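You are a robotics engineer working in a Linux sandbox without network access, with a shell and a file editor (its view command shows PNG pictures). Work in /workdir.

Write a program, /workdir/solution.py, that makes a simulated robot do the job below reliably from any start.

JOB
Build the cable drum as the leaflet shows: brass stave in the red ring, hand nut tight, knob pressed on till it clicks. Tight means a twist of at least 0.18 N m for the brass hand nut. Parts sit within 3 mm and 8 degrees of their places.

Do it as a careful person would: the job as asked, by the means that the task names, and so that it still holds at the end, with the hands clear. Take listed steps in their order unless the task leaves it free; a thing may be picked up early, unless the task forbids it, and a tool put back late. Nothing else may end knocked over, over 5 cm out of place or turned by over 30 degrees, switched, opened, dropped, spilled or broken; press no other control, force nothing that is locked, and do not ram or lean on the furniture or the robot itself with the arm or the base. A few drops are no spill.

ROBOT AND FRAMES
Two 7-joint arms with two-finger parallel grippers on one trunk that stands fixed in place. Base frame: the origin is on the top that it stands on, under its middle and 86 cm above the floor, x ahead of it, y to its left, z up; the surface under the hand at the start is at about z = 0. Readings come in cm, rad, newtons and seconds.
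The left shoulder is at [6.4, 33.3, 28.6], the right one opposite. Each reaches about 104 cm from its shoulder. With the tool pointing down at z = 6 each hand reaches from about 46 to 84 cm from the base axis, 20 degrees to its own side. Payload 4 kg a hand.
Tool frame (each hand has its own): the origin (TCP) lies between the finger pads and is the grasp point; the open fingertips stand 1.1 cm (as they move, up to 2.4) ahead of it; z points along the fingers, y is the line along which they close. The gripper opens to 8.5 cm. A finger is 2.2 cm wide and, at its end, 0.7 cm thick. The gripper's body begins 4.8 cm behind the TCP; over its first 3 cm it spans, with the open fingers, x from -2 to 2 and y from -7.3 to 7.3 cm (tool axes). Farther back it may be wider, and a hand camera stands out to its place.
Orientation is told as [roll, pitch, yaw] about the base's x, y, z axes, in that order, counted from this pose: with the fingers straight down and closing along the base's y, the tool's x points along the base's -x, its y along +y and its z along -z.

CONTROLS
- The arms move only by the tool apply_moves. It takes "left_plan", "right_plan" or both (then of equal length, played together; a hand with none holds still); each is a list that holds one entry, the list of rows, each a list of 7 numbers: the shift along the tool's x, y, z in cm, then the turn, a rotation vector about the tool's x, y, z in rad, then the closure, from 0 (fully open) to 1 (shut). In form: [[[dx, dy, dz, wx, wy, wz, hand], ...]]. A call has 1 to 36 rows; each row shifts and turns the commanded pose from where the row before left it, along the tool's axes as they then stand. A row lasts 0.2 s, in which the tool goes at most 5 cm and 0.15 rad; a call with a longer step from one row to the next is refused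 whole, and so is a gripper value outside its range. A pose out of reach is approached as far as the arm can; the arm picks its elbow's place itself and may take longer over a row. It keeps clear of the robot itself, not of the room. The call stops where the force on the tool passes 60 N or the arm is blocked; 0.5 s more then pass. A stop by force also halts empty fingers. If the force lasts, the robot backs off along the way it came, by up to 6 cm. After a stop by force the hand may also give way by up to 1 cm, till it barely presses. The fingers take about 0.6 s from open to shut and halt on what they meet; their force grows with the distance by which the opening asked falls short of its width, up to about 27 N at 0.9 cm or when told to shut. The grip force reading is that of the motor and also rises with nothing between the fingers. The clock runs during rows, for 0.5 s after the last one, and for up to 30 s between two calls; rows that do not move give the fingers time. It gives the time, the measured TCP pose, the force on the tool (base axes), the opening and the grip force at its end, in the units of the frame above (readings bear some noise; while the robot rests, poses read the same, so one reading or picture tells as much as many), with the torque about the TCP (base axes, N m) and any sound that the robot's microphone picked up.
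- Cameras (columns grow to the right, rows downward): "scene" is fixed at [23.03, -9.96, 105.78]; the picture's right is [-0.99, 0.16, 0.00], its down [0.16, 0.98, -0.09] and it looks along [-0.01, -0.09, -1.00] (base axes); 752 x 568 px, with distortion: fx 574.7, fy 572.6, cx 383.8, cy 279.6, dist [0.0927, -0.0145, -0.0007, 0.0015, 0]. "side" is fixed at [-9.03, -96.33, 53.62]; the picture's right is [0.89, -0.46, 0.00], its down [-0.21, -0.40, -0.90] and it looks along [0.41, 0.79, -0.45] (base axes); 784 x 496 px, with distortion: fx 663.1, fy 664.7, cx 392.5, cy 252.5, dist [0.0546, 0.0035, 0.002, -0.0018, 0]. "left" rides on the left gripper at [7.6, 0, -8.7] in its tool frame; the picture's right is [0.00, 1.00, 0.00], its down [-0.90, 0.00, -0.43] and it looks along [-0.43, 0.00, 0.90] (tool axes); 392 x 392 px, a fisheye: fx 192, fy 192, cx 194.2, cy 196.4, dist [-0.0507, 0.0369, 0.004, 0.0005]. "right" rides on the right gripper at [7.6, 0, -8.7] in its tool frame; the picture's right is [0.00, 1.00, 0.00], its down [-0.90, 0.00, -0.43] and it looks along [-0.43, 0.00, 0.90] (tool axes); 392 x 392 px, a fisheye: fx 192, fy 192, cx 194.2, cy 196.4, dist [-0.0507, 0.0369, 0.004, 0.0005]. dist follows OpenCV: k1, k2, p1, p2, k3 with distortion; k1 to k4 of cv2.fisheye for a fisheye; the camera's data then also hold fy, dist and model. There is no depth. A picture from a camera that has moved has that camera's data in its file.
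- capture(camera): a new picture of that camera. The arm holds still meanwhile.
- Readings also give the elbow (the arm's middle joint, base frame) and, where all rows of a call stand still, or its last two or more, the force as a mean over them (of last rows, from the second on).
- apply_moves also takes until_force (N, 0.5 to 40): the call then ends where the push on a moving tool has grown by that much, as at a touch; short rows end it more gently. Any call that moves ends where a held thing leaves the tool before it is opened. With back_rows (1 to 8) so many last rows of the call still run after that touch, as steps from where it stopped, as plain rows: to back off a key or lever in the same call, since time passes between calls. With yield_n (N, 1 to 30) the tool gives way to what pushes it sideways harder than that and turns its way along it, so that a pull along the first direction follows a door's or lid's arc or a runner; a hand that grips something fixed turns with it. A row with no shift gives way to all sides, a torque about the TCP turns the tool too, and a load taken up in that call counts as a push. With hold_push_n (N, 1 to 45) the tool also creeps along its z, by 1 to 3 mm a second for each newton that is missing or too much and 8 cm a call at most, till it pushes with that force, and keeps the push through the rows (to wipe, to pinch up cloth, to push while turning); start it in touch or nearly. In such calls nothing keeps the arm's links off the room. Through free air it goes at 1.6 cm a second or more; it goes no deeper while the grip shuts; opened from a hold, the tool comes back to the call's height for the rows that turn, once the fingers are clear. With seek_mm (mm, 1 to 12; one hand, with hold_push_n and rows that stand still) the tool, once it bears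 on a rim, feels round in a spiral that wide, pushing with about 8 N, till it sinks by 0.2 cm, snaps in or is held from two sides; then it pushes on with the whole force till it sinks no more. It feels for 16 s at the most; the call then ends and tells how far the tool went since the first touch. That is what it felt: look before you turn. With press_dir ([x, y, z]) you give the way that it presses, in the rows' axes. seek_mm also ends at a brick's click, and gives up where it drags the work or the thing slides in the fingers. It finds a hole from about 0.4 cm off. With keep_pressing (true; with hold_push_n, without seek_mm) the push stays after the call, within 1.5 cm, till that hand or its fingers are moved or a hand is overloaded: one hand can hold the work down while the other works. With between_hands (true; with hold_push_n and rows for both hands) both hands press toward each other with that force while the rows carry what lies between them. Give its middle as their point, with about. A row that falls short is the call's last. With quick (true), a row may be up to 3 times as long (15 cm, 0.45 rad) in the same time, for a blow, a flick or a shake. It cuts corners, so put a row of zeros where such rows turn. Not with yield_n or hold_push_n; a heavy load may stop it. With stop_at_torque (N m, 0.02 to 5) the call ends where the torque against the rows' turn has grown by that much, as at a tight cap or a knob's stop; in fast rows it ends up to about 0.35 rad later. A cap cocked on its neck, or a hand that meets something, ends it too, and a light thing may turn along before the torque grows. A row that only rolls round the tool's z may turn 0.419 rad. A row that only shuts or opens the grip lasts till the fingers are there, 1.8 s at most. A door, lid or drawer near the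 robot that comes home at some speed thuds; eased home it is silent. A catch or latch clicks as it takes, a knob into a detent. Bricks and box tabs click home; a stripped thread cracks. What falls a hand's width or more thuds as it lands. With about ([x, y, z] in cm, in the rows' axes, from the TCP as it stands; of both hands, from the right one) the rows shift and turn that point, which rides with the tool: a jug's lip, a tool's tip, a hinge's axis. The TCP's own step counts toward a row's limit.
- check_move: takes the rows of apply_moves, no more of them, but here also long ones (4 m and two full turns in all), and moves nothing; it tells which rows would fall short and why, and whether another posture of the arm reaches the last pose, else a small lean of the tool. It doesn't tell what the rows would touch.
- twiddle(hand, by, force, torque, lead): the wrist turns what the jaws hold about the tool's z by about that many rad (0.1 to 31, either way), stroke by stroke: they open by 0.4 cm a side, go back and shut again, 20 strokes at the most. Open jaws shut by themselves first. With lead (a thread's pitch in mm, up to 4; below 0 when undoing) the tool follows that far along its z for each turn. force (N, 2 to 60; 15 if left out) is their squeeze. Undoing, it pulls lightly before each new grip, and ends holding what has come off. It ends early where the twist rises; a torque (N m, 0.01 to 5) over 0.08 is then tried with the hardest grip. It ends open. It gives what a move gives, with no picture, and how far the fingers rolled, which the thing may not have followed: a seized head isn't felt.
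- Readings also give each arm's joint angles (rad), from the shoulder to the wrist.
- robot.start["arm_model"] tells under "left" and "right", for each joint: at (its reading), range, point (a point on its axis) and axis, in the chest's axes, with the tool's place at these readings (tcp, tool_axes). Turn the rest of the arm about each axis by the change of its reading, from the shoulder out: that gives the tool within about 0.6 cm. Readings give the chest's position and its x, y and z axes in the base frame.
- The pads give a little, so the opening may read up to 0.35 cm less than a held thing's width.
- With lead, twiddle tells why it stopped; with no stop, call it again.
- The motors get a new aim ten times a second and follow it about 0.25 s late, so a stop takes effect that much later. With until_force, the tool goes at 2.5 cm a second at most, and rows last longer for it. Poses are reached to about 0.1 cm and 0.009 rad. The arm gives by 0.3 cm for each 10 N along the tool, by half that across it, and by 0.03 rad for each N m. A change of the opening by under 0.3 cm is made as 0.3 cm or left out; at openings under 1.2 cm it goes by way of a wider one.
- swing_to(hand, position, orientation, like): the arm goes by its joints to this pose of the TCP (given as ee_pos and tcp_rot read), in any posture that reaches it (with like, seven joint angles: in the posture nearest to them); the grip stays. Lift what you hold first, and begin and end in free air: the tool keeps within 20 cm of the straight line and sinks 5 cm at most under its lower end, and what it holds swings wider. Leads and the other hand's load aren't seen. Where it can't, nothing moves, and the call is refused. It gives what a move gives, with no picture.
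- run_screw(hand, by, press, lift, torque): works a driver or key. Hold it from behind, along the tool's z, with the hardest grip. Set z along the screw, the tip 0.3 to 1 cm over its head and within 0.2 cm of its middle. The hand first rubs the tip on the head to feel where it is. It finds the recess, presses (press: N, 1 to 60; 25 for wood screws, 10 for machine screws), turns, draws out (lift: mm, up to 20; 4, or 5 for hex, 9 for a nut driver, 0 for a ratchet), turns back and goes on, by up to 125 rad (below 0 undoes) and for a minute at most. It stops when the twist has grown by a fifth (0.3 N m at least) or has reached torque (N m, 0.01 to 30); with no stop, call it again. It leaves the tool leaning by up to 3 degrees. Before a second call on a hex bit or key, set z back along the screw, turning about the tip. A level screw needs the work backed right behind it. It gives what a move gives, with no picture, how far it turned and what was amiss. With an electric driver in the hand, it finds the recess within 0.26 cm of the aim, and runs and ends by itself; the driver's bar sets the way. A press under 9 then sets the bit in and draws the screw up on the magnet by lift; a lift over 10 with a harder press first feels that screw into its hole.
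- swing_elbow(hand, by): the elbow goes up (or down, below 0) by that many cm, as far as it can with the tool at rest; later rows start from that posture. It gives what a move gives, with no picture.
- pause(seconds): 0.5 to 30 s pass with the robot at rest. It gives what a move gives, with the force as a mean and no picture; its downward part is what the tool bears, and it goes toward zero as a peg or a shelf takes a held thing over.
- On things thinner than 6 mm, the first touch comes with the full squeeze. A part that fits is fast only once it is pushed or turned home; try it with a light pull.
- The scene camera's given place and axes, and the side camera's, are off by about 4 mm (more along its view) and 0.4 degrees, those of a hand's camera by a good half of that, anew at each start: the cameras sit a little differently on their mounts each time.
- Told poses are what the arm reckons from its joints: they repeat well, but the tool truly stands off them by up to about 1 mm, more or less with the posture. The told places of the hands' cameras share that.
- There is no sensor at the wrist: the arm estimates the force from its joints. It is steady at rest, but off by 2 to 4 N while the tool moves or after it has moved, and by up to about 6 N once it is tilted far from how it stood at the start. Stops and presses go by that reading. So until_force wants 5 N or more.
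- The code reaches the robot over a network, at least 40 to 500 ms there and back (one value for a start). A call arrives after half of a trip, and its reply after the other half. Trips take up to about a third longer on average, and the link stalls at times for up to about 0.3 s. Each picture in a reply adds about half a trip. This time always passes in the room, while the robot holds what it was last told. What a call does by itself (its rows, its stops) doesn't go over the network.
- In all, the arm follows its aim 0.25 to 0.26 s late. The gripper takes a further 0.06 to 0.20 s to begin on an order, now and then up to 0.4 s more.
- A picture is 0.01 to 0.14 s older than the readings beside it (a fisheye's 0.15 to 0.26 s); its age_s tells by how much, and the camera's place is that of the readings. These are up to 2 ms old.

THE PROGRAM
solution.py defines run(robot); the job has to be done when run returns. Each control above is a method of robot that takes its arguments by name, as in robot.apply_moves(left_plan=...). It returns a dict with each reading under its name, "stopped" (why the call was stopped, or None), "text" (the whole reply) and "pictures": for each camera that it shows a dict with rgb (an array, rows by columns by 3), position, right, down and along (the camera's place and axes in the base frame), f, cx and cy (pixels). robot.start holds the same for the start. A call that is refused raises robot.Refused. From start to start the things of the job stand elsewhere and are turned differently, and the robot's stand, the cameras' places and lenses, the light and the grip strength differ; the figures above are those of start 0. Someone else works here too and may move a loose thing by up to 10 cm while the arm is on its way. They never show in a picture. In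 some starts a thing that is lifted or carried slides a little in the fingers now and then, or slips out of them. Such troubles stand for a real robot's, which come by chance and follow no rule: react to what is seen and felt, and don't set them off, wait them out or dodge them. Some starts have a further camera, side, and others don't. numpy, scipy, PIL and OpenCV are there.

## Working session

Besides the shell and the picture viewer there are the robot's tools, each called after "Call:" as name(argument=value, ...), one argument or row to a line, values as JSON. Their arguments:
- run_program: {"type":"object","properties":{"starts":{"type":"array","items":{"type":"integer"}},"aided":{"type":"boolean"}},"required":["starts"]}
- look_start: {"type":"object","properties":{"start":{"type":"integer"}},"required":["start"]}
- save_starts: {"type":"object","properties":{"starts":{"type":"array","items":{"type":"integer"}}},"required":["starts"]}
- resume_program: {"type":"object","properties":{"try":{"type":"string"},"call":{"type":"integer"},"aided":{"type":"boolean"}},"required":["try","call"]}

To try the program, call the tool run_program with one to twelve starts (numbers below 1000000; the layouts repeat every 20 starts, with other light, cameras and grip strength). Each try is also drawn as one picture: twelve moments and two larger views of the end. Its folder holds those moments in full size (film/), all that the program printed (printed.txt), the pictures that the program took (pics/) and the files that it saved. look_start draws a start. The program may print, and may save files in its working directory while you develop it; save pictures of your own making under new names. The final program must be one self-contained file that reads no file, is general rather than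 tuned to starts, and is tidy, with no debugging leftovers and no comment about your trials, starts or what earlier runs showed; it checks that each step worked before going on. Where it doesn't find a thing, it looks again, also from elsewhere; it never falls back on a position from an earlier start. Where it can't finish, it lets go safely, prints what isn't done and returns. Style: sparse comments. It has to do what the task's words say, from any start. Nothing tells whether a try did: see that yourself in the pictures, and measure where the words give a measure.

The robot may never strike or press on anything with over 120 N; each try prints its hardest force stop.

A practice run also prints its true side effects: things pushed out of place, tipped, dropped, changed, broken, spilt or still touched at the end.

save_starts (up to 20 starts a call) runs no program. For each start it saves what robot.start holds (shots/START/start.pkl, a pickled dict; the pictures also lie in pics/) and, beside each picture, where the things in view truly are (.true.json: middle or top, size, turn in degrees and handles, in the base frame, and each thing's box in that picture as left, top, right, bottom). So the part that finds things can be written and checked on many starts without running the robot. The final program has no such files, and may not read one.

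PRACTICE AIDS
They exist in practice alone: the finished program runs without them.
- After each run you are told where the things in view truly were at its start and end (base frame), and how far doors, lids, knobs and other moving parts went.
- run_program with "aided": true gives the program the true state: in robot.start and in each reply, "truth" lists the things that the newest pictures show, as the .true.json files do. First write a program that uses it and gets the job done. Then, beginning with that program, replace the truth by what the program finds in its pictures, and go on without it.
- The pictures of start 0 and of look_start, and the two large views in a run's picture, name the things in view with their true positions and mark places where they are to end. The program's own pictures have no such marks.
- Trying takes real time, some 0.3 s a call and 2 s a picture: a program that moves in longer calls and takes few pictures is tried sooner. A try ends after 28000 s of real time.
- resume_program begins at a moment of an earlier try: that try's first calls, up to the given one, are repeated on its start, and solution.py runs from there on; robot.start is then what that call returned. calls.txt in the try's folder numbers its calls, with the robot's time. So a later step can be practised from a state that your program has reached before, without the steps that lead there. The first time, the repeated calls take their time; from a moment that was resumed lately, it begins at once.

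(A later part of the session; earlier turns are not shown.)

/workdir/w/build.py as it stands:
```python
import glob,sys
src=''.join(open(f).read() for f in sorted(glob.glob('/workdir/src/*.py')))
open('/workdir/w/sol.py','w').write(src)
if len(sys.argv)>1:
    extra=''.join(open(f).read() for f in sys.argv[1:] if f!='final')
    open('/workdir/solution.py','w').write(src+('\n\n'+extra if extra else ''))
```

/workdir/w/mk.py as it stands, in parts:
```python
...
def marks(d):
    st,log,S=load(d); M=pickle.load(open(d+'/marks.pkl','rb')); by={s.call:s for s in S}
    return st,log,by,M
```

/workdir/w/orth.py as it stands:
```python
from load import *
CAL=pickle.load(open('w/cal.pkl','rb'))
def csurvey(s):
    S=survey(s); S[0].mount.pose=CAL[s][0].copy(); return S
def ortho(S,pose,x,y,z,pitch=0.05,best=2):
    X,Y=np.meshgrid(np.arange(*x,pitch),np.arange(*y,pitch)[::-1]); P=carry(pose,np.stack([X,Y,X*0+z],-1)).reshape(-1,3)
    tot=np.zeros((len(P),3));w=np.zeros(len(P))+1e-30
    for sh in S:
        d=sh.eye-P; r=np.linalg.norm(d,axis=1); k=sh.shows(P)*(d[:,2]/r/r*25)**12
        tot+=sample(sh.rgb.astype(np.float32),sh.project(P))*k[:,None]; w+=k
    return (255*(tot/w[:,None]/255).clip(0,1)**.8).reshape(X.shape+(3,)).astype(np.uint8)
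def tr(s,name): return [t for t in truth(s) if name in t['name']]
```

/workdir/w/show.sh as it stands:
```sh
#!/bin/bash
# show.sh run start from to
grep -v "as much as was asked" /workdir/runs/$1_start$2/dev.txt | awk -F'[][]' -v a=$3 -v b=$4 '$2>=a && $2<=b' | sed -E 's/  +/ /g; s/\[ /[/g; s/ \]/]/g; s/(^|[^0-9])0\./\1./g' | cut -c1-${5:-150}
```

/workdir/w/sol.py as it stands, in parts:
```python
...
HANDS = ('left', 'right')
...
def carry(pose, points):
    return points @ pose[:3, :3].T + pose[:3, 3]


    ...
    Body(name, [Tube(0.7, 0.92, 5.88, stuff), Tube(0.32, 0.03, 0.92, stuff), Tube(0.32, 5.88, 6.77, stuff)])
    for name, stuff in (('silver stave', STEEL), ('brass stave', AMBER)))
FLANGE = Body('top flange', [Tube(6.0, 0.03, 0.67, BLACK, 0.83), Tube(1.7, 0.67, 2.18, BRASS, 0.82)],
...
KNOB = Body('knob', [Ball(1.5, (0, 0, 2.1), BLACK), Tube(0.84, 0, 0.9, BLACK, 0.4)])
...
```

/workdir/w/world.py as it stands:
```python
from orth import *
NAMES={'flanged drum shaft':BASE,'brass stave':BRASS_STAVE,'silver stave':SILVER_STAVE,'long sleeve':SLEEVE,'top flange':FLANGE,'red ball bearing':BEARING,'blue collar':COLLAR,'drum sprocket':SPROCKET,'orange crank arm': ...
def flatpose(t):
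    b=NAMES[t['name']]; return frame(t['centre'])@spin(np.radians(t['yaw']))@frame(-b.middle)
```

```bash
cd /workdir; for s in 85 87 91 92 94 95 97 98 99; do echo "=== $s"; grep -E "DROP|FOUND|TROUBLE|MAKE|GONE|NOT SEEN|False|MOVED" runs/016_start$s/dev.txt | grep -v "injected" | sed -E 's/  +/ /g; s/\[ /[/g; s/ \]/]/g; s/from \[[^]]*\]//; s/\(merit[^)]*gap/(gap/; s/silver stave/stave/' | awk '{ if ($2=="FOUND") { t=$0; sub(/\| err [^]]*\]/,"",t); print t } else print }' | cut -c1-110 | tr '\n' ';' ; echo; done | cut -c1-2600
```

```text
=== 85
[42] TROUBLE the hand was stopped on its way up: stopped in row 6 (left hand): the held thing left the tool; t;[50] FOUND sleeve [22.37 22.92 3.5]   tilt 0.0/0;[85] DROP stave [45.57 22.55 13.9];[125] DROP stave [44.48 45.52 7.25];[130] TROUBLE the arm was stopped on its way: stopped in row 3 (left hand): the held thing left the tool; the ;[137] FOUND stave [44.47 45.52 4.5]   tilt 0.0/0;[171] DROP stave [48.23 49.8 7.22];[176] TROUBLE the arm was stopped on its way: stopped in row 3 (left hand): the held thing left the tool; the ;[183] FOUND stave [48.2 49.88 4.5]   tilt 0.0/0;[219] DROP stave [40.83 40.89 8.49];[229] FOUND stave [40.63 41. 4.5]   tilt 0.0/0;[318] TROUBLE the bearing is not where it was (gap 5.37);[325] FOUND bearing [14.22 -2.49 0.5]   tilt 0.0/0;[438] DROP washer [41.38 22.54 17.93];[450] seated washer False dz -0.11 merit 0.00; higher dz -0.09 merit 0.00 | err [-3.79 -1.74 0.2] tilt 0.0/7;[510] FOUND washer [48.29 22.75 1.58]   tilt 66.5/7;[510] MAKE ROOM washer;[510] TROUBLE neither hand can take the washer (gap 0.0);[522] DROP hand nut [26.9 8.9 7.22];[532] FOUND hand nut [26.97 8.96 1.8]   tilt 0.0/0;[627] DROP knob [33.2 1.89 12.74];[645] FOUND knob [32.88 1.62 2.34]   tilt 92.8/88;[688] TROUBLE the knob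 does not click (gap 0.0);
=== 87
[44] TROUBLE the right arm finds no way to where it should be (gap 8.51);[44] TROUBLE the right arm finds no way to where it should be (gap 8.51);[85] FOUND bearing [19.51 -46.4 1.5]   tilt 0.0/0;[97] DROP sleeve [24.24 -26.49 9.09];[99] MOVED black crank knob [26.7, -25.7, 1.5] -> [32.0, -25.1, 1.8] 0 tcp [24.75 -30.08 10.43];[108] FOUND sleeve [18.25 -28.72 1.29]   tilt 90.0/90;[144] DROP stave [30.95 9.52 7.09];[149] TROUBLE the arm was stopped on its way: stopped in row 3 (right hand): the held thing left the tool; the;[161] FOUND stave [30.98 9.48 4.5]   tilt 0.0/0;[220] DROP stave [24.76 4.06 13.91];[230] FOUND stave [24.73 3.96 4.5]   tilt 0.0/0;[266] DROP stave [24.92 9.72 7.07];[276] FOUND stave [24.85 9.66 4.5]   tilt 0.0/0;[292] TROUBLE the hand was stopped: stopped in row 3 (right hand): the held thing left the tool; the commanded;[308] DROP stave [24.44 -1.78 11.08];[318] FOUND stave [24.47 -1.9 4.5]   tilt 0.0/0;[353] DROP brass stave [30.75 3.76 8.46];[369] FOUND brass stave [30.64 3.67 4.5]   tilt 0.0/0;[411] DROP top flange [36.02 -4.14 15.65];[422] FOUND top flange [36.12 -4.03 2.6]   tilt 5.5/6 dyaw 0.0;[464] TROUBLE the hand was stopped on its way up: stopped in row 7 (right hand): the held thing left the tool;;[472] FOUND bearing [19.65 -46.36 1.5]   tilt 0.0/0;[529] TROUBLE the hand was stopped on its way up: stopped in row 5 (right hand): the held thing left the tool;;[537] FOUND sprocket [22.74 -38.09 1.65]   tilt 0.0/0 dyaw 0.5;[577] DROP crank arm [39.99 -42.92 8.29];[588] FOUND crank arm [37.07 -44.06 3.06]   tilt 10.9/172 dyaw 0.4;[623] DROP washer [29.17 -29.12 14.57];[633] FOUND washer [29.04 -28.88 0.82]   tilt 32.3/32;[641] TROUBLE the hand was stopped: stopped in row 2 (right hand): the force on the tool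 changed by as much as;[648] FOUND washer [29.07 -28.85 0.82]   tilt 32.4/32;[656] TROUBLE the hand was stopped: stopped in row 2 (right hand): the force on the tool changed by as much as;[663] FOUND washer [29.08 -28.87 0.82]   tilt 32.5/32;[671] TROUBLE the hand was stopped: stopped in row 2 (right hand): the force on the tool changed by as much as;[678] FOUND washer [29.04 -28.86 0.81]   tilt 32.2/32;[686] TROUBLE the hand was stopped: stopped in row 2 (right hand): the force on the tool changed by as much as;[693] FOUND washer [29.02 -28.88 0.81]   tilt 32.3/32;[701] TROUBLE the hand was stopped: stopped in row 2 (right hand): the force on the tool changed by as much as;[708] FOUND washer [29.07 -28.85 0.81]   tilt 32.1/32;[744] DROP hand nut [30.52 -15.93 18.52];[846] TROUBLE the knob is not where it was (gap 4.85);[8
=== 91
[100] DROP stave [35.22 -14. 13.82];[111] FOUND stave [35.31 -13.96 4.57]   tilt 0.0/0;[145] DROP stave [22.66 4.48 12.49];[155] FOUND stave [22.64 4.53 4.5]   tilt 0.0/0;[190] DROP stave [29. -13.26 13.98];[231] DROP brass stave [28.62 4.35 11.05];[241] FOUND brass stave [28.66 4.55 4.5]   tilt 0.0/0;[309] DROP bearing [37.99 -43.63 4.19];[319] FOUND bearing [38.03 -43.61 1.4]   tilt 1.1/0;[353] DROP collar [29.97 -49.9 9.79];[364] FOUND collar [24.75 -48.64 0.68]   tilt 0.0/0;[401] DROP sprocket [32.29 -19.4 17.13];[418] FOUND sprocket [30.39 -21.18 7.61]   tilt 10.6/10 dyaw -0.7;[456] DROP crank arm [34.66 -17.21 19.13];[468] seated crank arm False dz -0.29 merit 0.08; higher dz 0.27 merit 0.05 | err [-3.72 -8.02 11.04] tilt 13.;[475] FOUND crank arm [38.68 -9.27 1.45]   tilt 0.0/0 dyaw 1.2;[475] MAKE ROOM crank arm;[498] FOUND crank arm [17.13 -13.28 1.45]   tilt 0.0/0 dyaw 0.6;[558] DROP hand nut [31.84 -16.35 18.54];
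=== 92
[36] FOUND sleeve [44.55 7.36 1.29]   tilt 90.0/90;[44] TROUBLE the sleeve is not where it was (gap 3.36);[52] FOUND sleeve [48.03 13.89 1.29]   tilt 90.0/90;[95] DROP stave [55.76 43.64 13.8];[105] FOUND stave [55.79 43.64 4.5]   tilt 0.0/0;[189] DROP stave [36.05 28.13 13.92];[206] DROP stave [43.26 40. 8.58];[216] FOUND stave [43.22 40.06 4.5]   tilt 0.0/0;[309] DROP bearing [11.22 8.36 9.24];[325] FOUND bearing [11.28 8.25 1.18]   tilt 27.0/25;[325] MAKE ROOM bearing;[361] FOUND bearing [39.83 13.15 0.5]   tilt 0.0/0;[423] DROP sprocket [26.49 13.16 11.86];[433] FOUND sprocket [26.67 13.34 1.65]   tilt 0.0/0 dyaw 29.6;[440] TROUBLE the sprocket does not lie as was thought (gap 4.37);[465] MAKE ROOM crank arm;[487] FOUND crank arm [35.95 50.67 1.45]   tilt 0.0/0 dyaw -1.3;[631] DROP knob [27.81 17.87 9.6];[647] FOUND knob [28.64 19.11 1.62]   tilt 139.9/137;[647] MAKE ROOM knob;[647] TROUBLE neither hand can take the knob (gap 0.0);
=== 94
[42] DROP sleeve [21.78 21.14 8.74];[53] FOUND sleeve [21.88 21.13 3.5]   tilt 0.0/0;[88] DROP stave [54.72 46.24 9.87];[98] FOUND stave [54.8 46.28 4.37]   tilt 0.0/0;[134] DROP stave [47.03 37.79 7.08];[139] TROUBLE the arm was stopped on its way: stopped in row 3 (left hand): the held thing left the tool; the ;[151] FOUND stave [47.05 37.75 4.37]   tilt 0.0/0;[209] DROP stave [50.3 50.42 13.85];[226] FOUND stave [41.16 52.86 0.7]   tilt 90.0/90;[286] TROUBLE the hand was stopped on its way up: stopped in row 5 (left hand): the held thing left the tool; ;[301] FOUND brass stave [50.82 42.04 4.5]   tilt 0.0/0;[344] DROP top flange [60.88 28.98 8.85];[356] FOUND top flange [60.82 28.92 2.07]   tilt 0.0/0 dyaw -0.4;[400] DROP bearing [9.14 2.49 5.77];[410] FOUND bearing [10.44 3.6 0.5]   tilt 0.0/0;[445] DROP collar [28.99 5.53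 7.14];[455] FOUND collar [29.01 5.48 1.68]   tilt 0.0/0;[489] DROP sprocket [26.25 11.58 9.81];[499] FOUND sprocket [26.3 11.62 1.65]   tilt 0.0/0 dyaw -0.5;[534] TROUBLE the hand was stopped on its way up: stopped in row 5 (left hand): the held thing left the tool; ;[543] FOUND crank arm [34.98 1.79 3.25]   tilt 0.0/0 dyaw -0.4;[579] DROP washer [23.93 9.67 12.33];[589] FOUND washer [24.11 9.28 1.18]   tilt 0.0/0;[701] DROP knob [26.64 18.72 8.19];[711] FOUND knob [25.74 29.48 1.46]   tilt 96.3/87;
=== 95
[42] DROP sleeve [24.12 21.48 10.18];[53] FOUND sleeve [24.19 21.37 3.5]   tilt 0.0/0;[89] DROP stave [56.28 44.55 13.83];[99] FOUND stave [56.4 44.44 4.5]   tilt 0.0/0;[133] DROP stave [48.64 35.89 12.54];[143] FOUND stave [48.63 35.82 4.37]   tilt 0.0/0;[201] DROP stave [31.57 32.7 13.93];[407] DROP washer [19.07 7.41 9.28];[418] FOUND washer [19.01 7.4 1.98]   tilt 0.0/0;[529] DROP knob [31.24 10.5 8.11];[539] FOUND knob [31.27 10.52 2.79]   tilt 0.0/0;
=== 97
[70] DROP stave [34.55 19.6 13.92];[89] DROP stave [36.32 23.51 13.87];[107] DROP stave [37.29 31.34 13.92];[198] FOUND stave [51.23 6.89 1.36]   tilt 74.6/90;[232] DROP stave [40.27 36.19 11.27];[243] FOUND stave [40.4 36. 4.57]   tilt 0.0/0;[267] MAKE ROOM stave;[267] TROUBLE neither hand can take the stave (gap 2.32);[319] DROP top flange [60. 23.33 5.78];[331] FOUND top flange [60.15 23.23 1.94]   tilt 9.0/9 dyaw -0.3;[353] drum d [0. 0.] 0.0 sup 0.36 NOT SEEN | err [-0.04 0.03 -0.05] tilt 0.0/0 dyaw 0.1;[361] DRUM FOUND moved 0.06 | err [0. -0.02 -0.05] tilt 0.0/0 dyaw 0.1;[365] drum d [0. 0.] 0.0 sup 0.33 NOT SEEN | err [0. -0.02 -0.05] tilt 0.0/0 dyaw 0.1;[390] DROP bearing [10.13 -2.03 8.35];[407] FOUND bearing [9.82 -1.15 0.5]   tilt 0.0/0;[519] DROP washer [32.16 23.08 17.94];[536] DROP hand nut [18.08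 -4.26 8.62];[547] FOUND hand nut [18.29 -4.12 1.83]   tilt 18.0/0;[551] TROUBLE the hand nut is not where it was (gap 5.04);[558] FOUND hand nut [18. -4.36 1.64]   tilt 3.2/0;[575] drum d [0. 0.] 0.0 sup 0.35 NOT SEEN | err [-0.02 -0.01 -0.05] tilt 0.0/0 dyaw 0.1;[585] drum d [0. 0.] 0.0 sup 0.36 NOT SEEN | err [-0.03 -0.05 -0.05] tilt 0.0/0 dyaw 0.1;[592] DRUM FOUND moved 0.05 | err [-0.05 -0. -0.05] tilt 0.0/0 dyaw 0.1;[595] drum d [0. 0.] 0.0 sup 0.36 NOT SEEN | err [-0.05 -0. -0.05] tilt 0.0/0 dyaw 0.1;[654] DROP knob [37.67 20.71 19.86];
=== 98
[100] DROP stave [49.16 35.25 11.2];[134] FOUND stave [50.16 38.49 2.7]   tilt 90.0/90;[195] DROP stave [35.72 33.61 14.72];[205] FOUND stave [35.7 33.6 4.57]   tilt 0.0/0;[241] DROP stave [35.67 33.56 12.57];[257] FOUND stave [37.94 36.66 1.23]   tilt 75.8/76;[294] DROP brass stave [35.04 24.19 13.84];[326] TROUBLE the hand was stopped on its way up: stopped in row 6 (left hand): the held thing left the tool; ;[334] FOUND top flange [60.11 32.73 2.07]   tilt 0.0/0 dyaw 0.4;[391] DROP bearing [18.56 14.92 8.28];[402] FOUND bearing [18.51 14.89 1.5]   tilt 0.0/0;[514] DROP sprocket [25.08 12.24 11.09];[524] FOUND sprocket [25.11 12.24 1.65]   tilt 0.0/0 dyaw -0.3;[559] DROP crank arm [27.46 3.22 9.1];[569] FOUND crank arm [27.93 3.15 2.45]   tilt 0.0/0 dyaw 0.9;[580] TROUBLE the hand was stopped on its way up: stopped in row 6 (left hand): the held thing left the tool; ;[587] FOUND crank arm [28.95 3.32 2.45]   tilt 0.0/0 dyaw 0.8;[729] DROP knob [22.55 22.38 11.01];[745] FOUND knob [22.48 22.4 2.79]   tilt 0.0/0;
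=== 99
[42] DROP sleeve [28.3 22.97 7.77];[52] FOUND sleeve [28.29 22.79 1.29]   tilt 90.0/90;[89] DROP stave [41.84 24.8 13.88];[101] seated stave False dz 0.64 merit 0.23; higher dz 1.29 merit 0.23 | err [1.39 -3.16 2.44] tilt 0.1/90;[114] FOUND stave [40.36 27.88 1.9]   tilt 90.0/90;[152] DROP stave [43.18 35.12 13.88];[168] FOUND stave [37.2 37.23 0.7]   tilt 90.0/90;[279] DROP brass stave [48.96 42.39 7.21];[284] TROUBLE the arm was stopped on its way: stopped (left hand): the held thing left the tool; the commanded;[296] FOUND brass stave [48.98 42.39 4.5]   tilt 0.0/0;[365] DROP bearing [17.96 6.84 12.55];[381] FOUND bearing [15.87 2.93 0.98]   tilt 21.1/20;[463] DROP crank arm [22.12 9.13 9.27];[473] FOUND crank arm [22.94 9.32 2.45]   tilt 0.0/0 dyaw 1.1;[507] DROP washer [19.11 6.29 10.78];[518] FOUND washer [22.61 2.96 1.18]   tilt 0.0/0;[628] DROP knob [39.75 16.51 4.19];[639] FOUND knob [41.17 15.74 1.3]   tilt 65.9/85;[768] DRUM FOUND moved 0.10 | err [0.02 0.05 -0.05] tilt 0.0/0 dyaw -0.7;[886] TROUBLE the knob does not go on (gap 2.91);[898] FOUND knob [30.22 53.52 1.35]   tilt 89.4/87;
```

```bash
cd /workdir; w/show.sh 016 99 639 680 170 | head -32; echo ...; w/show.sh 016 99 886 935 170 | head -24; echo; w/show.sh 016 80 726 812 170 | head -44
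```

```text
[639] find knob .40 [41.17 15.74 1.3] | err [.07 .04 -.1] tilt 65.9/85 2
[639] FOUND knob [41.17 15.74 1.3] from [39.74 16.5 4.17] | err [.07 .04 -.1] tilt 65.9/85
[639] TAKE knob [41.17 15.74 1.3] tilt 66 cost 4.5 lean -15 w 3.0/4.8 left t 1426.4
[644] part d [-.06 .07 .] merit .40 sup .57 | err [.01 .11 -.1] tilt 66.1/85
[647] part d [.01 -.02 -.] merit .34 sup .49 | err [.02 .09 -.1] tilt 66.3/85
[651] held gap 2.94
[655] load d [-.14 . .04] [-. . .] sup .48 | err [.22 -.11 -.14] tilt .2/19
[655] drum d [.11 -.04] -.0 sup .48 | err [.05 .02 -.05] tilt .0/0 dyaw -.7
[658] load d [-. -. .] [-. . .] sup .44 | err [.17 -.08 -.13] tilt .2/19
[658] drum d [-.01 -.02] -.0 sup .46 | err [.04 -.01 -.05] tilt .0/0 dyaw -.7
[660] down to [-.02 -.04 2.07] F [-1.8 -1. 1.4] 
[663] load d [-.01 -. .] [. -. .] sup .46 | err [.23 -.15 -.07] tilt .1/19
[663] drum d [.02 -.] -.0 sup .46 | err [.06 -.01 -.05] tilt .0/0 dyaw -.7
[665] down to [. -.01 2.07] F [-2. .9 3.8] 
[668] load d [.01 .01 -.] [-. . .] sup .46 | err [.2 -.13 -.09] tilt .1/19
[668] drum d [.01 .01] -.0 sup .45 | err [.07 -. -.05] tilt .0/0 dyaw -.7
[670] down to [-.09 .08 2.07] F [-1.7 2.6 3.1] 
[673] load d [-.01 -.01 .] [. -. .] sup .46 | err [.23 -.11 -.14] tilt .5/19
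[673] drum d [-.03 -.03] -.0 sup .45 | err [.04 -.03 -.05] tilt .0/0 dyaw -.7
[675] down to [.07 -.1 2.06] F [-3.4 .6 3.2] 
[678] load d [-. . .] [-. -. -.] sup .46 | err [.23 -.09 -.12] tilt .3/19
[678] drum d [.02 .01] -.0 sup .45 | err [.07 -.02 -.05] tilt .0/0 dyaw -.7
[680] down to [.12 -.02 2.07] F [-2.9 .2 1.8] 
...
[886] down to [-. -.13 1.1] F [-2.5 -.5 .1] 
[886] TROUBLE the knob does not go on (merit .34 gap 2.91)
[898] find knob .39 [30.22 53.52 1.35] | err [.02 .02 -.05] tilt 89.4/87 2
[898] FOUND knob [30.22 53.52 1.35] from [34.87 51.28 1.68] | err [.02 .02 -.05] tilt 89.4/87
[898] TAKE knob [30.22 53.52 1.35] tilt 89 cost 4.1 lean -90 w 3.0/4.8 left t 1742.3
[902] part d [.01 -.01 -.] merit .38 sup .56 | err [.03 .01 -.05] tilt 89.5/87
[905] part d [.01 -.09 -.01] merit .38 sup .58 | err [.04 -.08 -.06] tilt 89.6/87
[909] held gap 2.88
[913] load d [. .06 -.03] [. -. .] sup .63 | err [.08 -.04 .01] tilt .3/3
[913] drum d [.06 -.06] .0 sup .49 | err [.07 .02 -.05] tilt .0/0 dyaw -.7
[916] load d [-. .02 .02] [-. . .] sup .63 | err [.12 -.09 -.01] tilt .2/2
[916] drum d [-.01 .06] .0 sup .50 | err [.06 .09 -.05] tilt .0/0 dyaw -.7
[918] down to [.01 -.08 .18] F [-1.8 -1.5 3.5] 
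[922] drum d [-.03 -.01] .0 sup .48 | err [.03 .08 -.05] tilt .0/0 dyaw -.7
[922] seated knob True dz .16 merit .47; higher dz .73 merit .20 | err [-. .05 .06] tilt .0/0
[927] drum d [.01 -.] -.0 sup .52 | err [.05 .07 -.05] tilt .0/0 dyaw -.7
[929] TOP knob .13
[930] push 15 None q7 -1.24 z 19.00 F [-4.2 .3 15.1] T [-.11 -.18 .15] gap .0
[931] heard snap
[931] push 25 None q7 -1.24 z 18.93 F [-8.3 .9 26.6] T [-.03 -.1 .15] gap .0

[726] find knob .39 [22.74 -18.07 1.54] | err [-.06 -.07 .04] tilt 104.0/104 4
[726] FOUND knob [22.74 -18.07 1.54] from [39.14 -22.35 15.25] | err [-.06 -.07 .04] tilt 104.0/104
[726] TAKE knob [22.74 -18.07 1.54] tilt 104 cost 11.0 lean -105 w 3.0/4.8 right t 1900.6
[730] part d [.06 -.11 -.] merit .30 sup .54 | err [-. -.18 .04] tilt 104.0/104
[733] part d [-.03 .08 -.] merit .26 sup .49 | err [-.04 -.1 .04] tilt 104.0/104
[737] held gap 2.92
[737] TROUBLE the right arm finds no way to where it should be (merit .26 gap 2.92)
[749] find knob .32 [14.58 -2.56 1.57] | err [-.02 -.06 .07] tilt 104.0/104 2
[755] find knob .35 [14.58 -2.56 1.57] | err [-.02 -.06 .07] tilt 104.0/104 4
[755] FOUND knob [14.58 -2.56 1.57] from [14.5 -2.46 1.53] | err [-.02 -.06 .07] tilt 104.0/104
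[755] TAKE knob [14.58 -2.56 1.57] tilt 104 cost 6.5 lean 105 w 3.0/4.8 right t 2009.6
[759] part d [-.03 -. -.] merit .38 sup .62 | err [-.05 -.06 .07] tilt 104.0/104
[762] part d [-. .09 -.] merit .38 sup .66 | err [-.05 .03 .07] tilt 104.0/104
[766] held gap 2.96
[768] REFUSED swing_to it found no way there; nothing moved
[768] TROUBLE swing_to was refused: it found no way there; nothing moved (merit .38 gap 2.96)
[768] TROUBLE the right arm finds no way to where it should be (merit .38 gap 2.96)
[779] find knob .33 [14.71 -2.16 1.43] | err [.01 .04 -.07] tilt 93.0/104 2
[785] find knob .34 [14.72 -2.16 1.44] | err [.02 .04 -.06] tilt 92.8/104 4
[785] FOUND knob [14.72 -2.16 1.44] from [14.61 -2.26 1.58] | err [.02 .04 -.06] tilt 92.8/104
[785] TAKE knob [14.72 -2.16 1.44] tilt 93 cost 4.3 lean 75 w 3.0/4.8 right t 2107.4
[789] part d [-.04 .01 -.] merit .35 sup .63 | err [-.02 .05 -.06] tilt 92.8/104
[792] part d [-.04 .01 -.] merit .29 sup .56 | err [-.06 .05 -.06] tilt 92.6/104
[796] held gap 2.96
[800] load d [. -.02 .01] [. -. .] sup .45 | err [.05 -.02 -.13] tilt .2/12
[800] drum d [.03 .14] .0 sup .62 | err [-.05 . -.05] tilt .0/0 dyaw -.0
[803] load d [-.01 .04 -.03] [-. . .] sup .50 | err [.01 -.07 -.07] tilt .2/12
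[803] drum d [.02 -.09] -.0 sup .55 | err [-.03 -.09 -.05] tilt .0/0 dyaw -.0
[805] down to [.06 .02 2.03] F [1.5 -1.6 .5] 
[808] load d [-. .01 -.01] [-. -. .] sup .50 | err [.04 -.08 -.09] tilt .4/12
[808] drum d [-.01 -.] -.0 sup .61 | err [-.04 -.09 -.05] tilt .0/0 dyaw -.0
[810] down to [-.01 .01 2.02] F [1.7 -2.3 .2] 
```

```bash
cd /workdir; export OMP_NUM_THREADS=1; cat w/snap.py; cat w/p2.py | head -40; sed -n 1,235p src/30_vision.py
```

```text
"""python3 w/snap.py RUN START CALL... : replays with the sources of that run and saves the world model at the given calls"""
import sys,pickle,glob,numpy as np,importlib,os
run,start,calls=sys.argv[1],sys.argv[2],sorted(map(int,sys.argv[3:]))
extra=open(f'/workdir/src_{run}/extra.txt').read()
src=''.join(open(f).read() for f in sorted(glob.glob(f'/workdir/src_{run}/*.py')))+'\n\n'+extra
name=f'snap_{run}_{os.getpid()}'; open(f'/tmp/{name}.py','w').write(src); sys.path.insert(0,'/tmp'); S=importlib.import_module(name)
class End(BaseException): pass
def state(j,n):
    T=lambda t:t and (t.body.name,t.pose)
    return dict(start=R.start,readings=j.link.readings,leaflet=j.leaflet,base=j.base.pose,seated=list(seated),trays=[T(t) for t in j.trays],loose=[T(t) for t in j.loose],lost=T(j.lost),
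      hand=j.hand.side,worker=j.worker.side,mounts=[h.mount.pose for h in j.hands],load=T(j.hand.load),shots=[(c,p,r) for c,p,r in pics],nsurvey=len(j.shots),truth=S._D.R.truth)
seated=[]; pics=[]
ois=S.Job.on_its_seat
def f(s,step):
    r=ois(s,step)
    if r: seated.append(S.STEPS.index(step))
    return r
S.Job.on_its_seat=f
class Replay:
    class Refused(Exception): pass
    def __init__(s,d): s.start,s.log=pickle.load(open(d+'/rec.pkl','rb')); s.i=0
    def __getattr__(s,name):
        def f(**kw):
            if calls and s.i>=calls[0]:
                pickle.dump(state(S._D.job,s.i),open(f'/workdir/snaps/{run}_{start}_{calls.pop(0)}.pkl','wb'))
            if not calls or s.i>=len(s.log) or s.log[s.i][0]!=name: raise End(f'at {s.i}: asked {name}')
            o=s.log[s.i][2]; s.i+=1
            if isinstance(o,str): raise s.Refused(o)
            if name=='capture': pics.append((s.i,kw['camera'],(o['pictures'][kw['camera']],{k:v for k,v in S._D.job.link.readings.items() if k not in('pictures',)},o.get('truth'))))
            return o
        return f
S._D.quiet=True; R=Replay(f'/workdir/runs/{run}_start{start}')
try: S.run(R)
except End as e: print(start,'end',e)
from mk import *
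# p2.py "[(run,start,[calls])]": overlay of the marks made at these calls
rows=[]
for r,s,calls in eval(sys.argv[1]):
    st,log,by,M=marks(f'runs/{r:03d}_start{s}'); ims=[]
    for c in calls:
        ms=[m for m in M if m[1]==c-1 and m[0]!='drum']; m=ms[-1]; sh=by[c-1]; sh.mount.pose=m[2]; nm,pose=m[3][0]; b=BODY[nm]; at=carry(pose,b.middle)
        size=300; cc=sh.project(at); k=size/2/((b.reach+1.5)*192/np.linalg.norm(sh.eye-at))
        A=np.array([[k,0,size/2-k*cc[0]],[0,k,size/2-k*cc[1]]]); im=np.ascontiguousarray(cv2.warpAffine(sh.rgb,A,(size,size),flags=cv2.INTER_CUBIC)); raw=im.copy()
        for u in sh.outline(b,pose)[1]*k+A[:,2]: cv2.circle(im,tuple(int(x) for x in u),1,(0,255,0),-1)
        cv2.putText(im,f'{s}:{c} {m[0]}',(3,14),0,.5,(255,255,0),1); ims+=[raw,im]
    while len(ims)<6: ims.append(np.zeros((300,300,3),np.uint8))
    rows.append(np.hstack(ims))
cv2.imwrite('pics/v.png',np.vstack(rows)[...,::-1])
# ---------------------------------------------------------------- pictures

TOOL_DOWN = np.diag([-1.0, 1.0, -1.0])
TONES = np.array([[1 / 3, 1 / 3, 1 / 3], [0.5, 0, -0.5], [-1.35, 2.35, -1]], np.float32)
MIX = np.array([[0.58, 0.58, 0.58], [1.4, -1.4, 0], [0.7, 0.7, -1.4]], np.float32)


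def camera_pose(picture):
    u, _, v = np.linalg.svd(np.column_stack([picture['right'], picture['down'], picture['along']]))
    return frame(picture['position'], u @ v)


def sample(image, uv):
    flat = np.asarray(uv, np.float32).reshape(-1, 2)
    padded = np.zeros((len(flat) // 256 + 1, 256, 2), np.float32)
    padded.reshape(-1, 2)[:len(flat)] = flat
    values = cv2.remap(image, padded, None, cv2.INTER_LINEAR, borderMode=cv2.BORDER_REPLICATE)
    return values.reshape((-1,) + image.shape[2:])[:len(flat)].reshape(uv.shape[:-1] + image.shape[2:])


def likeness(tones, stuff):
    """From 0 to 1, how much these tones look like the stuff."""
    return np.exp(-0.5 * (((tones - LOOKS[stuff, 0]) / LOOKS[stuff, 1]) ** 2).sum(-1))


class Mount:
    """Where a camera sits on what carries it."""

    def __init__(self, pose):
        self.pose = pose


class Shot:
    """A picture and where it was taken from. Groups of balls that stand in its way are blanked out."""

    def __init__(self, picture, mount, carrier=np.eye(4), blockers=()):
        self.mount, self.carrier = mount, carrier
        self.rgb = np.asarray(picture['rgb'], np.uint8)
        self.focal = np.array([picture['f'], picture.get('fy', picture['f'])])
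        self.centre = np.array([picture['cx'], picture['cy']])
        self.fisheye = picture.get('model') == 'fisheye'
        self.dist = np.r_[picture.get('dist', []), np.zeros(5)]
        self.clear = np.zeros(self.rgb.shape[:2], np.uint8)
        self.clear[4:-4, 4:-4] = 1
        if self.fisheye:
            rows, columns = np.indices(self.clear.shape)
            self.clear[np.hypot(columns - self.centre[0], rows - self.centre[1]) > 1.06 * self.focal[0]] = 0
        for balls in blockers:
            self.blank(self.clear, (balls[:, None, :3] + (balls[:, None, 3:] + 0.08) * directions(24)).reshape(-1, 3))

    def blank(self, mask, points):
        points = points[local(self.pose, points)[:, 2] > 0.5]
        if len(points) > 2:
            cv2.fillConvexPoly(mask, cv2.convexHull(np.rint(self.project(points)).astype(np.int32)), 0)

    def without(self, things):
        """The mask of the pixels that show none of the things."""
        mask = self.clear.copy()
        for thing in things:
            for solid in thing.body.solids:
                self.blank(mask, carry(thing.pose, solid.hull()))
        return cv2.erode(mask, None)

    @cached_property
    def tones(self):
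        """Brightness, warmth and tint, balanced on the wood of the bench."""
        tones = np.log(cv2.GaussianBlur(self.rgb.astype(np.float32), (0, 0), 0.7) + 4) @ TONES.T
        wood = tones[((tones > (3.8, 0.12, -0.3)) & (tones < (5.5, 0.6, 0.3))).all(2) & (self.clear > 0)]
        return tones + np.float32(LOOKS[WOOD][0] - (np.median(wood, 0) if len(wood) > 500 else (4.85, 0.22, 0.03)))

    @cached_property
    def mixed(self):
        return self.rgb.astype(np.float32) @ MIX.T

    @cached_property
    def grain(self):
        """The doubled direction of the edge at each pixel, as a vector that is shorter for faint edges."""
        smooth = cv2.GaussianBlur(self.mixed, (0, 0), 0.7)
        dx, dy = (cv2.Sobel(smooth, cv2.CV_32F, *order, scale=0.125) for order in ((1, 0), (0, 1)))
        xx, xy, yy = (dx * dx).sum(2), (dx * dy).sum(2), (dy * dy).sum(2)
        return np.dstack([xx - yy, 2 * xy]) * (self.clear / (xx + yy + 40))[..., None].astype(np.float32)

    @property
    def pose(self):
        return self.carrier @ self.mount.pose

    @property
    def eye(self):
        return self.pose[:3, 3]

    def project(self, points):
        x, y, z = np.moveaxis(local(self.pose, points), -1, 0)
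        k = self.dist
        if self.fisheye:
            r = np.hypot(x, y) + 1e-9
            t = np.minimum(np.arctan2(r, z), 1.4)
            t2 = t * t
            scale = t * (1 + t2 * (k[0] + t2 * (k[1] + t2 * (k[2] + t2 * k[3])))) / r
            u, v = x * scale, y * scale
        else:
            z = np.maximum(z, 0.7 * np.hypot(x, y) + 1e-6)
            x, y = x / z, y / z
            r2 = x * x + y * y
            scale = 1 + r2 * (k[0] + r2 * (k[1] + r2 * k[4]))
            u = x * scale + 2 * k[2] * x * y + k[3] * (r2 + 2 * x * x)
            v = y * scale + k[2] * (r2 + 2 * y * y) + 2 * k[3] * x * y
        return np.stack([u, v], -1) * self.focal + self.centre

    def slopes(self, points):
        """Pixels of the points and how they move per cm along each axis."""
        uv = self.project(points[:, None] + np.vstack([np.zeros(3), np.eye(3) * 0.01]))
        return uv[:, 0], (uv[:, 1:] - uv[:, :1]) * 100

    def shows(self, points, others=()):
        ok = sample(self.clear, self.project(points)) > 0
        for thing in others:
            ok &= ~thing.hides(points, self.eye)
        return ok

    def tones_at(self, points):
        return sample(self.tones, self.project(points))

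    def outline(self, body, pose, others=()):
        """Visible edge points of a body: their places, pixels, image normals and slopes."""
        points, tangents = body.edges(local(pose, self.eye))
        points, tangents = carry(pose, points), tangents @ pose[:3, :3].T
        uv, slopes = self.slopes(points)
        along = np.einsum('ni,nij->nj', tangents, slopes)
        ok = self.shows(points, others) & (np.linalg.norm(along, axis=1) > 0.3 * np.abs(slopes).max((1, 2)))
        return points[ok], uv[ok], unit(along[ok, ::-1] * (1, -1)), slopes[ok]

    def find_edges(self, uv, normals, reach):
        """How far along each normal the picture has an edge, and how strong that is."""
        steps = np.arange(-reach - 1.5, reach + 1.6, 0.5)
        line = uv[:, None] + normals[:, None] * steps[:, None]
        aside = normals[:, None, ::-1] * (0.8, -0.8)
        profile = sum(sample(self.mixed, line + k * aside) for k in (-1, 0, 1)) / 3
        change = np.linalg.norm(profile[:, 3:] - profile[:, :-3], axis=2) / 1.5
        steps = steps[2:-2] + 0.25
        steps = np.r_[steps[0] - 0.5, steps][1:change.shape[1] - 1]
        before, here, after = change[:, :-2], change[:, 1:-1], change[:, 2:]
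        merit = np.sqrt(here) * np.exp(-0.7 * (steps / reach) ** 2) * ((here >= before) & (here > after))
        rows, best = np.arange(len(uv)), merit.argmax(1)
        a, b, c = before[rows, best], here[rows, best], after[rows, best]
        offset = steps[best] + 0.25 * np.clip((a - c) / np.minimum(a - 2 * b + c, -1e-6), -1, 1)
        return offset, b * (merit[rows, best] > 0)


class Fit(Thing):
    """A thing as it was fitted to pictures. support is the share of its edge points that they bear out."""

    def __init__(self, body, pose, support):
        super().__init__(body, pose)
        self.support = support


FREE = np.array([3, 3, 3, 1, 1, 1])
FLAT = np.array([3, 3, 1e-3, 1e-4, 1e-4, 1])
UNTURNED = np.array([3, 3, 1e-3, 1e-4, 1e-4, 1e-4])
LEANING = np.array([1, 1, 0.05, 0.03, 0.03, 0.05])
ON_A_GUIDE = np.array([0.01, 0.01, 1, 0.01, 0.01, 0.1])
HELD = np.array([0.3, 0.3, 0.005, 0.003, 0.01, 0.1])
HELD_BY_FLATS = np.array([0.3, 0.3, 0.005, 0.003, 0.01, 1e-4])


def fit(body, pose, shots, slack=FREE, reaches=(3, 2, 1.5, 1.5), others=(), axes=np.eye(3), mount=None):
    """Moves a body till its edges lie on those of the shots.

    slack is how far it is expected to shift along and turn about the axes. A mount is corrected along with it.
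    """
    slack = np.r_[slack, [0.3] * 3 + [0.01] * 3 if mount else []]
    gone, support = np.zeros(len(slack)), 0.0
    for reach in reaches:
        pivot = carry(pose, body.middle)
        rows, offsets, strengths = [], [], []
        for shot in shots:
            points, uv, normals, slopes = shot.outline(body, pose, others)
            if len(points) < 4:
                continue
            offset, strength = shot.find_edges(uv, normals, reach)
            pull = np.einsum('nij,nj->ni', slopes, normals)
            row = [pull @ axes, np.cross(points - pivot, pull) @ axes]
            if mount:
                rot = shot.pose[:3, :3] * (shot.mount is mount)
                row += [-pull @ rot, -np.cross(points - shot.eye, pull) @ rot]
            rows.append(np.hstack(row))
            offsets.append(offset)
            strengths.append(strength)
        if not rows:
            break
        rows, offsets, strengths = np.vstack(rows), np.concatenate(offsets), np.concatenate(strengths)
        trust = np.clip((strengths - 2.5) / 9, 0, 1)
        step = np.zeros(len(slack))
        for width in np.geomspace(reach, max(0.3, reach / 5), 5):
            weights = trust / (1 + ((offsets - rows @ step) / width) ** 2) ** 2
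            normal = rows.T @ (rows * weights[:, None]) + np.diag(slack ** -2.0)
            step = np.linalg.solve(normal, rows.T @ (weights * offsets) - gone / slack ** 2)
        gone += step
        pose = frame(pivot + axes @ step[:3], turn(axes @ step[3:6])) @ frame(-pivot) @ pose
        if mount:
            mount.pose = mount.pose @ frame(step[6:9], turn(step[9:]))
        support = np.mean(trust * np.exp(-((offsets - rows @ step) / 0.7) ** 2))
    return Fit(body, pose, support)


def slide(body, pose, shots, shifts, others=()):
    """The best of the shifts (n, 3) for a body to lie along the edges of the shots, and how well it then does."""
    total, count = np.zeros(len(shifts)), 30
    for shot in shots:
        _, uv, normals, slopes = (values[::1 + len(body.rims[0]) // 250] for values in shot.outline(body, pose, others))
        doubled = np.column_stack([normals[:, 0] ** 2 - normals[:, 1] ** 2, 2 * normals[:, 0] * normals[:, 1]])
        total += np.einsum('nsk,nk->s', sample(shot.grain, uv[:, None] + shifts @ slopes), doubled)
        count += len(uv)
    return frame(shifts[total.argmax()]) @ pose, total.max() / count


def window(across, pitch, heights=(0,)):
    line = np.arange(-round(across / pitch), round(across / pitch) + 1) * pitch
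    return np.array(list(itertools.product(line, line, heights)))


def colouring(thing, shots, others=()):
    """From 0 to 1, how well the colours in the shots suit the thing."""
    total, count = 0.0, 1e-6
    for shot in shots:
        points, normals, stuffs = thing.body.faces(local(thing.pose, shot.eye))
        points, normals = carry(thing.pose, points), normals @ thing.pose[:3, :3].T
        ways = unit(shot.eye - points)
        facing = (ways * normals).sum(1)
        stuffs = np.where(2 * facing * normals[:, 2] < ways[:, 2], MIRRORING_BENCH[stuffs], stuffs)
        facing *= shot.shows(points, others)
        total, count = total + facing @ likeness(shot.tones_at(points), stuffs), count + facing.sum()
    return total / count
```

```bash
cd /workdir; export OMP_NUM_THREADS=1; cat w/mk.py; ls src_014; cat src_014/extra.txt | head -3; grep -H -E "FOUND knob|part d.*/(8[0-9]|9[0-9]|10[0-9]|1[2-7][0-9])$" runs/01[2346]_start*/dev.txt | grep "FOUND" | sed -E 's/runs\///; s/\/dev.txt//; s/from.*tilt/tilt/' | grep -v "/0$"
```

```text
from world import *
BODY={b.name:b for b in NAMES.values()}
def marks(d):
    st,log,S=load(d); M=pickle.load(open(d+'/marks.pkl','rb')); by={s.call:s for s in S}
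    return st,log,by,M
10_geom.py
20_parts.py
30_vision.py
40_find.py
50_arm.py
60_hand.py
70_bench.py
80_grip.py
90_job.py
013_start21:[477] FOUND knob [27.66 22.65  3.03] tilt 89.2/16
013_start22:[721] FOUND knob [39.78 23.48  1.38] tilt 64.0/87
013_start22:[764] FOUND knob [14.04 27.53  1.55] tilt 104.0/85
013_start22:[802] FOUND knob [44.89 25.05  1.11] tilt 85.9/85
013_start22:[846] FOUND knob [33.63 17.33  1.55] tilt 104.0/87
013_start24:[736] FOUND knob [35.93 24.75  8.46] tilt 104.0/16
013_start25:[487] FOUND knob [39.56  3.18  1.24] tilt 70.2/88
013_start25:[533] FOUND knob [43.48 30.61  1.56] tilt 104.0/104
013_start26:[553] FOUND knob [49.51 52.94  1.56] tilt 104.0/87
013_start26:[601] FOUND knob [31.93 42.6   1.3 ] tilt 71.3/85
013_start27:[715] FOUND knob [ 28.07 -26.09   1.27] tilt 84.8/88
013_start33:[553] FOUND knob [37.59 12.89  1.57] tilt 104.0/87
013_start33:[590] FOUND knob [22.18  9.59  2.55] tilt 104.0/85
013_start33:[627] FOUND knob [23.64 26.25  1.56] tilt 104.0/88
013_start33:[660] FOUND knob [38.67 52.67  1.31] tilt 90.1/88
013_start35:[664] FOUND knob [36.8  18.54  1.56] tilt 104.0/135
013_start35:[693] FOUND knob [41.07 53.6   1.56] tilt 104.0/135
013_start35:[738] FOUND knob [36.72 25.12  2.73] tilt 92.8/96
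016_start80:[726] FOUND knob [ 22.74 -18.07   1.54] tilt 104.0/104
016_start80:[755] FOUND knob [14.58 -2.56  1.57] tilt 104.0/104
016_start80:[785] FOUND knob [14.72 -2.16  1.44] tilt 92.8/104
016_start80:[1042] FOUND knob [13.83 -2.06  1.4 ] tilt 92.4/88
016_start85:[645] FOUND knob [32.88  1.62  2.34] tilt 92.8/88
016_start92:[647] FOUND knob [28.64 19.11  1.62] tilt 139.9/137
016_start94:[711] FOUND knob [25.74 29.48  1.46] tilt 96.3/87
016_start99:[639] FOUND knob [41.17 15.74  1.3 ] tilt 65.9/85
016_start99:[898] FOUND knob [30.22 53.52  1.35] tilt 89.4/87cat: src_014/extra.txt: No such file or directory
```

```bash
cd /workdir; export OMP_NUM_THREADS=1; cat w/world.py; cat > w/k4.py <<'E'
# dataset of lying knobs: search shots + close shots, truth
from mk import *
import re
out=[]
for d in sorted(glob.glob('runs/01[36]_start*')):
    L=[l for l in open(d+'/dev.txt') if 'FOUND knob' in l and not l.strip().endswith('/0')]
    if not L: continue
    st,log,by,M=marks(d)
    for l in L:
        c=int(l[1:l.index(']')]); m=[m for m in M if m[0]=='found' and m[1]==c-1][0]; pose=m[3][0][1]; true=float(l.strip().split('/')[-1])
        at=carry(pose,KNOB.middle); calls=sorted(by)
        S=[k for k in calls if c-40<=k<c and by[k].cam in HANDS and np.hypot(*(by[k].eye-at)[:2])<25][-4:] if hasattr(by[calls[-1]],'cam') else None
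        S=[k for k in calls if c-18<=k<c][-4:]; C=[k for k in calls if c<=k<c+10][:2]
        pics=[(k,log[k][2]['pictures'][log[k][1]['camera']],by[k].carrier,by[k].clear) for k in S+C]
        T=[t for t in log[S[-1]][2]['truth'] if t['name']=='black crank knob']
        out.append(dict(name=f'{d[5:]}:{c}',pose=pose,true=true,mount=m[2],pics=pics,n=len(S),truth=T and T[0]))
        print(out[-1]['name'],true,len(S),len(C),T and {k:T[0][k] for k in T[0] if k not in('name','box')})
pickle.dump(out,open('w/knobs.pkl','wb'))
E
python3 w/build.py; time python3 w/k4.py
```

```text
from orth import *
NAMES={'flanged drum shaft':BASE,'brass stave':BRASS_STAVE,'silver stave':SILVER_STAVE,'long sleeve':SLEEVE,'top flange':FLANGE,'red ball bearing':BEARING,'blue collar':COLLAR,'drum sprocket':SPROCKET,'orange crank arm':CRANK,'thick washer':WASHER,'brass hand nut':NUT,'black crank knob':KNOB}
def flatpose(t):
    b=NAMES[t['name']]; return frame(t['centre'])@spin(np.radians(t['yaw']))@frame(-b.middle)Traceback (most recent call last):
  File "/workdir/w/k4.py", line 8, in <module>
    st,log,by,M=marks(d)
                ~~~~~^^^
  File "/workdir/w/mk.py", line 4, in marks
    st,log,S=load(d); M=pickle.load(open(d+'/marks.pkl','rb')); by={s.call:s for s in S}
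             ~~~~^^^
  File "/workdir/w/load.py", line 5, in load
    st,log=pickle.load(open(d+'/rec.pkl','rb')); A=arms(st); r=st; M={h:Mount(HAND_CAMERA.copy()) for h in HANDS}; out=[]
                       ~~~~^^^^^^^^^^^^^^^^^^^
FileNotFoundError: [Errno 2] No such file or directory: 'runs/013_start21/rec.pkl'

real	0m2.288s
user	0m0.940s
sys	0m0.169s
```

```bash
cd /workdir; ls runs/013_start21 runs/016_start99 | tr '\n' ' '; ls runs/013_start21/pics | wc -l; ls runs/016_start99/pics | wc -l; ls snaps | tr '\n' ' '; df -h /workdir | tail -1; cat w/load.py; ls runs/*/rec.pkl | tr '\n' ' '
```

```text
runs/013_start21: calls.txt dev.txt film.png marks.pkl printed.txt solution.py  runs/016_start99: calls.txt dev.txt film film.png marks.pkl pics printed.txt rec.pkl solution.py 0
386
013_24_158.pkl 013_26_321.pkl 013_27_289.pkl 013_27_318.pkl 013_33_236.pkl 013_35_107.pkl 013_36_150.pkl 013_36_66.pkl /dev/vda        252G  4.0G   78G   5% /
from room import *
def rundir(s): return sorted(glob.glob(f'runs/00[678]_start{s}'))[0]
def load(d):
    """shots of a recorded run, with the index of the call"""
    st,log=pickle.load(open(d+'/rec.pkl','rb')); A=arms(st); r=st; M={h:Mount(HAND_CAMERA.copy()) for h in HANDS}; out=[]
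    for i,(n,kw,o) in enumerate(log):
        if isinstance(o,str): continue
        if n=='capture':
            c=kw['camera']; p=o['pictures'][c]
            sh=Shot(p,M[c],toolpose(r,c),blockers(A,r,c)) if c in HANDS else Shot(p,Mount(camera_pose(p)),blockers=blockers(A,r,c))
            sh.cam,sh.call,sh.r,sh.pic=c,i,r,p; out.append(sh)
        elif 'time' in o: r=o
    return st,log,out
def survey(s):
    st,log,S=load(rundir(s)); return [x for x in S if x.cam in HANDS]
def crop(shot,p,size_cm,size=200,gamma=.8):
    uv,sl=shot.slopes(np.array([p],float)); half=size_cm/2*np.linalg.svd(sl[0])[1].mean(); c=uv[0]; s=size/(2*half)
    A=np.array([[s,0,size/2-s*c[0]],[0,s,size/2-s*c[1]]])
    im=cv2.warpAffine(shot.rgb,A,(size,size),flags=cv2.INTER_CUBIC)
    return (255*(im/255)**gamma).astype(np.uint8)
runs/006_start1/rec.pkl runs/006_start13/rec.pkl runs/006_start2/rec.pkl runs/006_start7/rec.pkl runs/007_start0/rec.pkl runs/007_start10/rec.pkl runs/007_start11/rec.pkl runs/007_start12/rec.pkl runs/007_start14/rec.pkl runs/007_start15/rec.pkl runs/007_start3/rec.pkl runs/007_start4/rec.pkl runs/007_start5/rec.pkl runs/007_start6/rec.pkl runs/007_start8/rec.pkl runs/007_start9/rec.pkl runs/008_start16/rec.pkl runs/008_start17/rec.pkl runs/008_start18/rec.pkl runs/008_start19/rec.pkl runs/010_start0/rec.pkl runs/010_start1/rec.pkl runs/010_start10/rec.pkl runs/010_start2/rec.pkl runs/010_start6/rec.pkl runs/010_start9/rec.pkl runs/011_start8/rec.pkl runs/012_start16/rec.pkl runs/012_start7/rec.pkl runs/014_start42/rec.pkl runs/016_start80/rec.pkl runs/016_start85/rec.pkl runs/016_start87/rec.pkl runs/016_start91/rec.pkl runs/016_start92/rec.pkl runs/016_start93/rec.pkl runs/016_start94/rec.pkl runs/016_start95/rec.pkl runs/016_start97/rec.pkl runs/016_start98/rec.pkl runs/016_start99/rec.pkl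 ls: cannot access 'runs/013_start21/pics': No such file or directory
```

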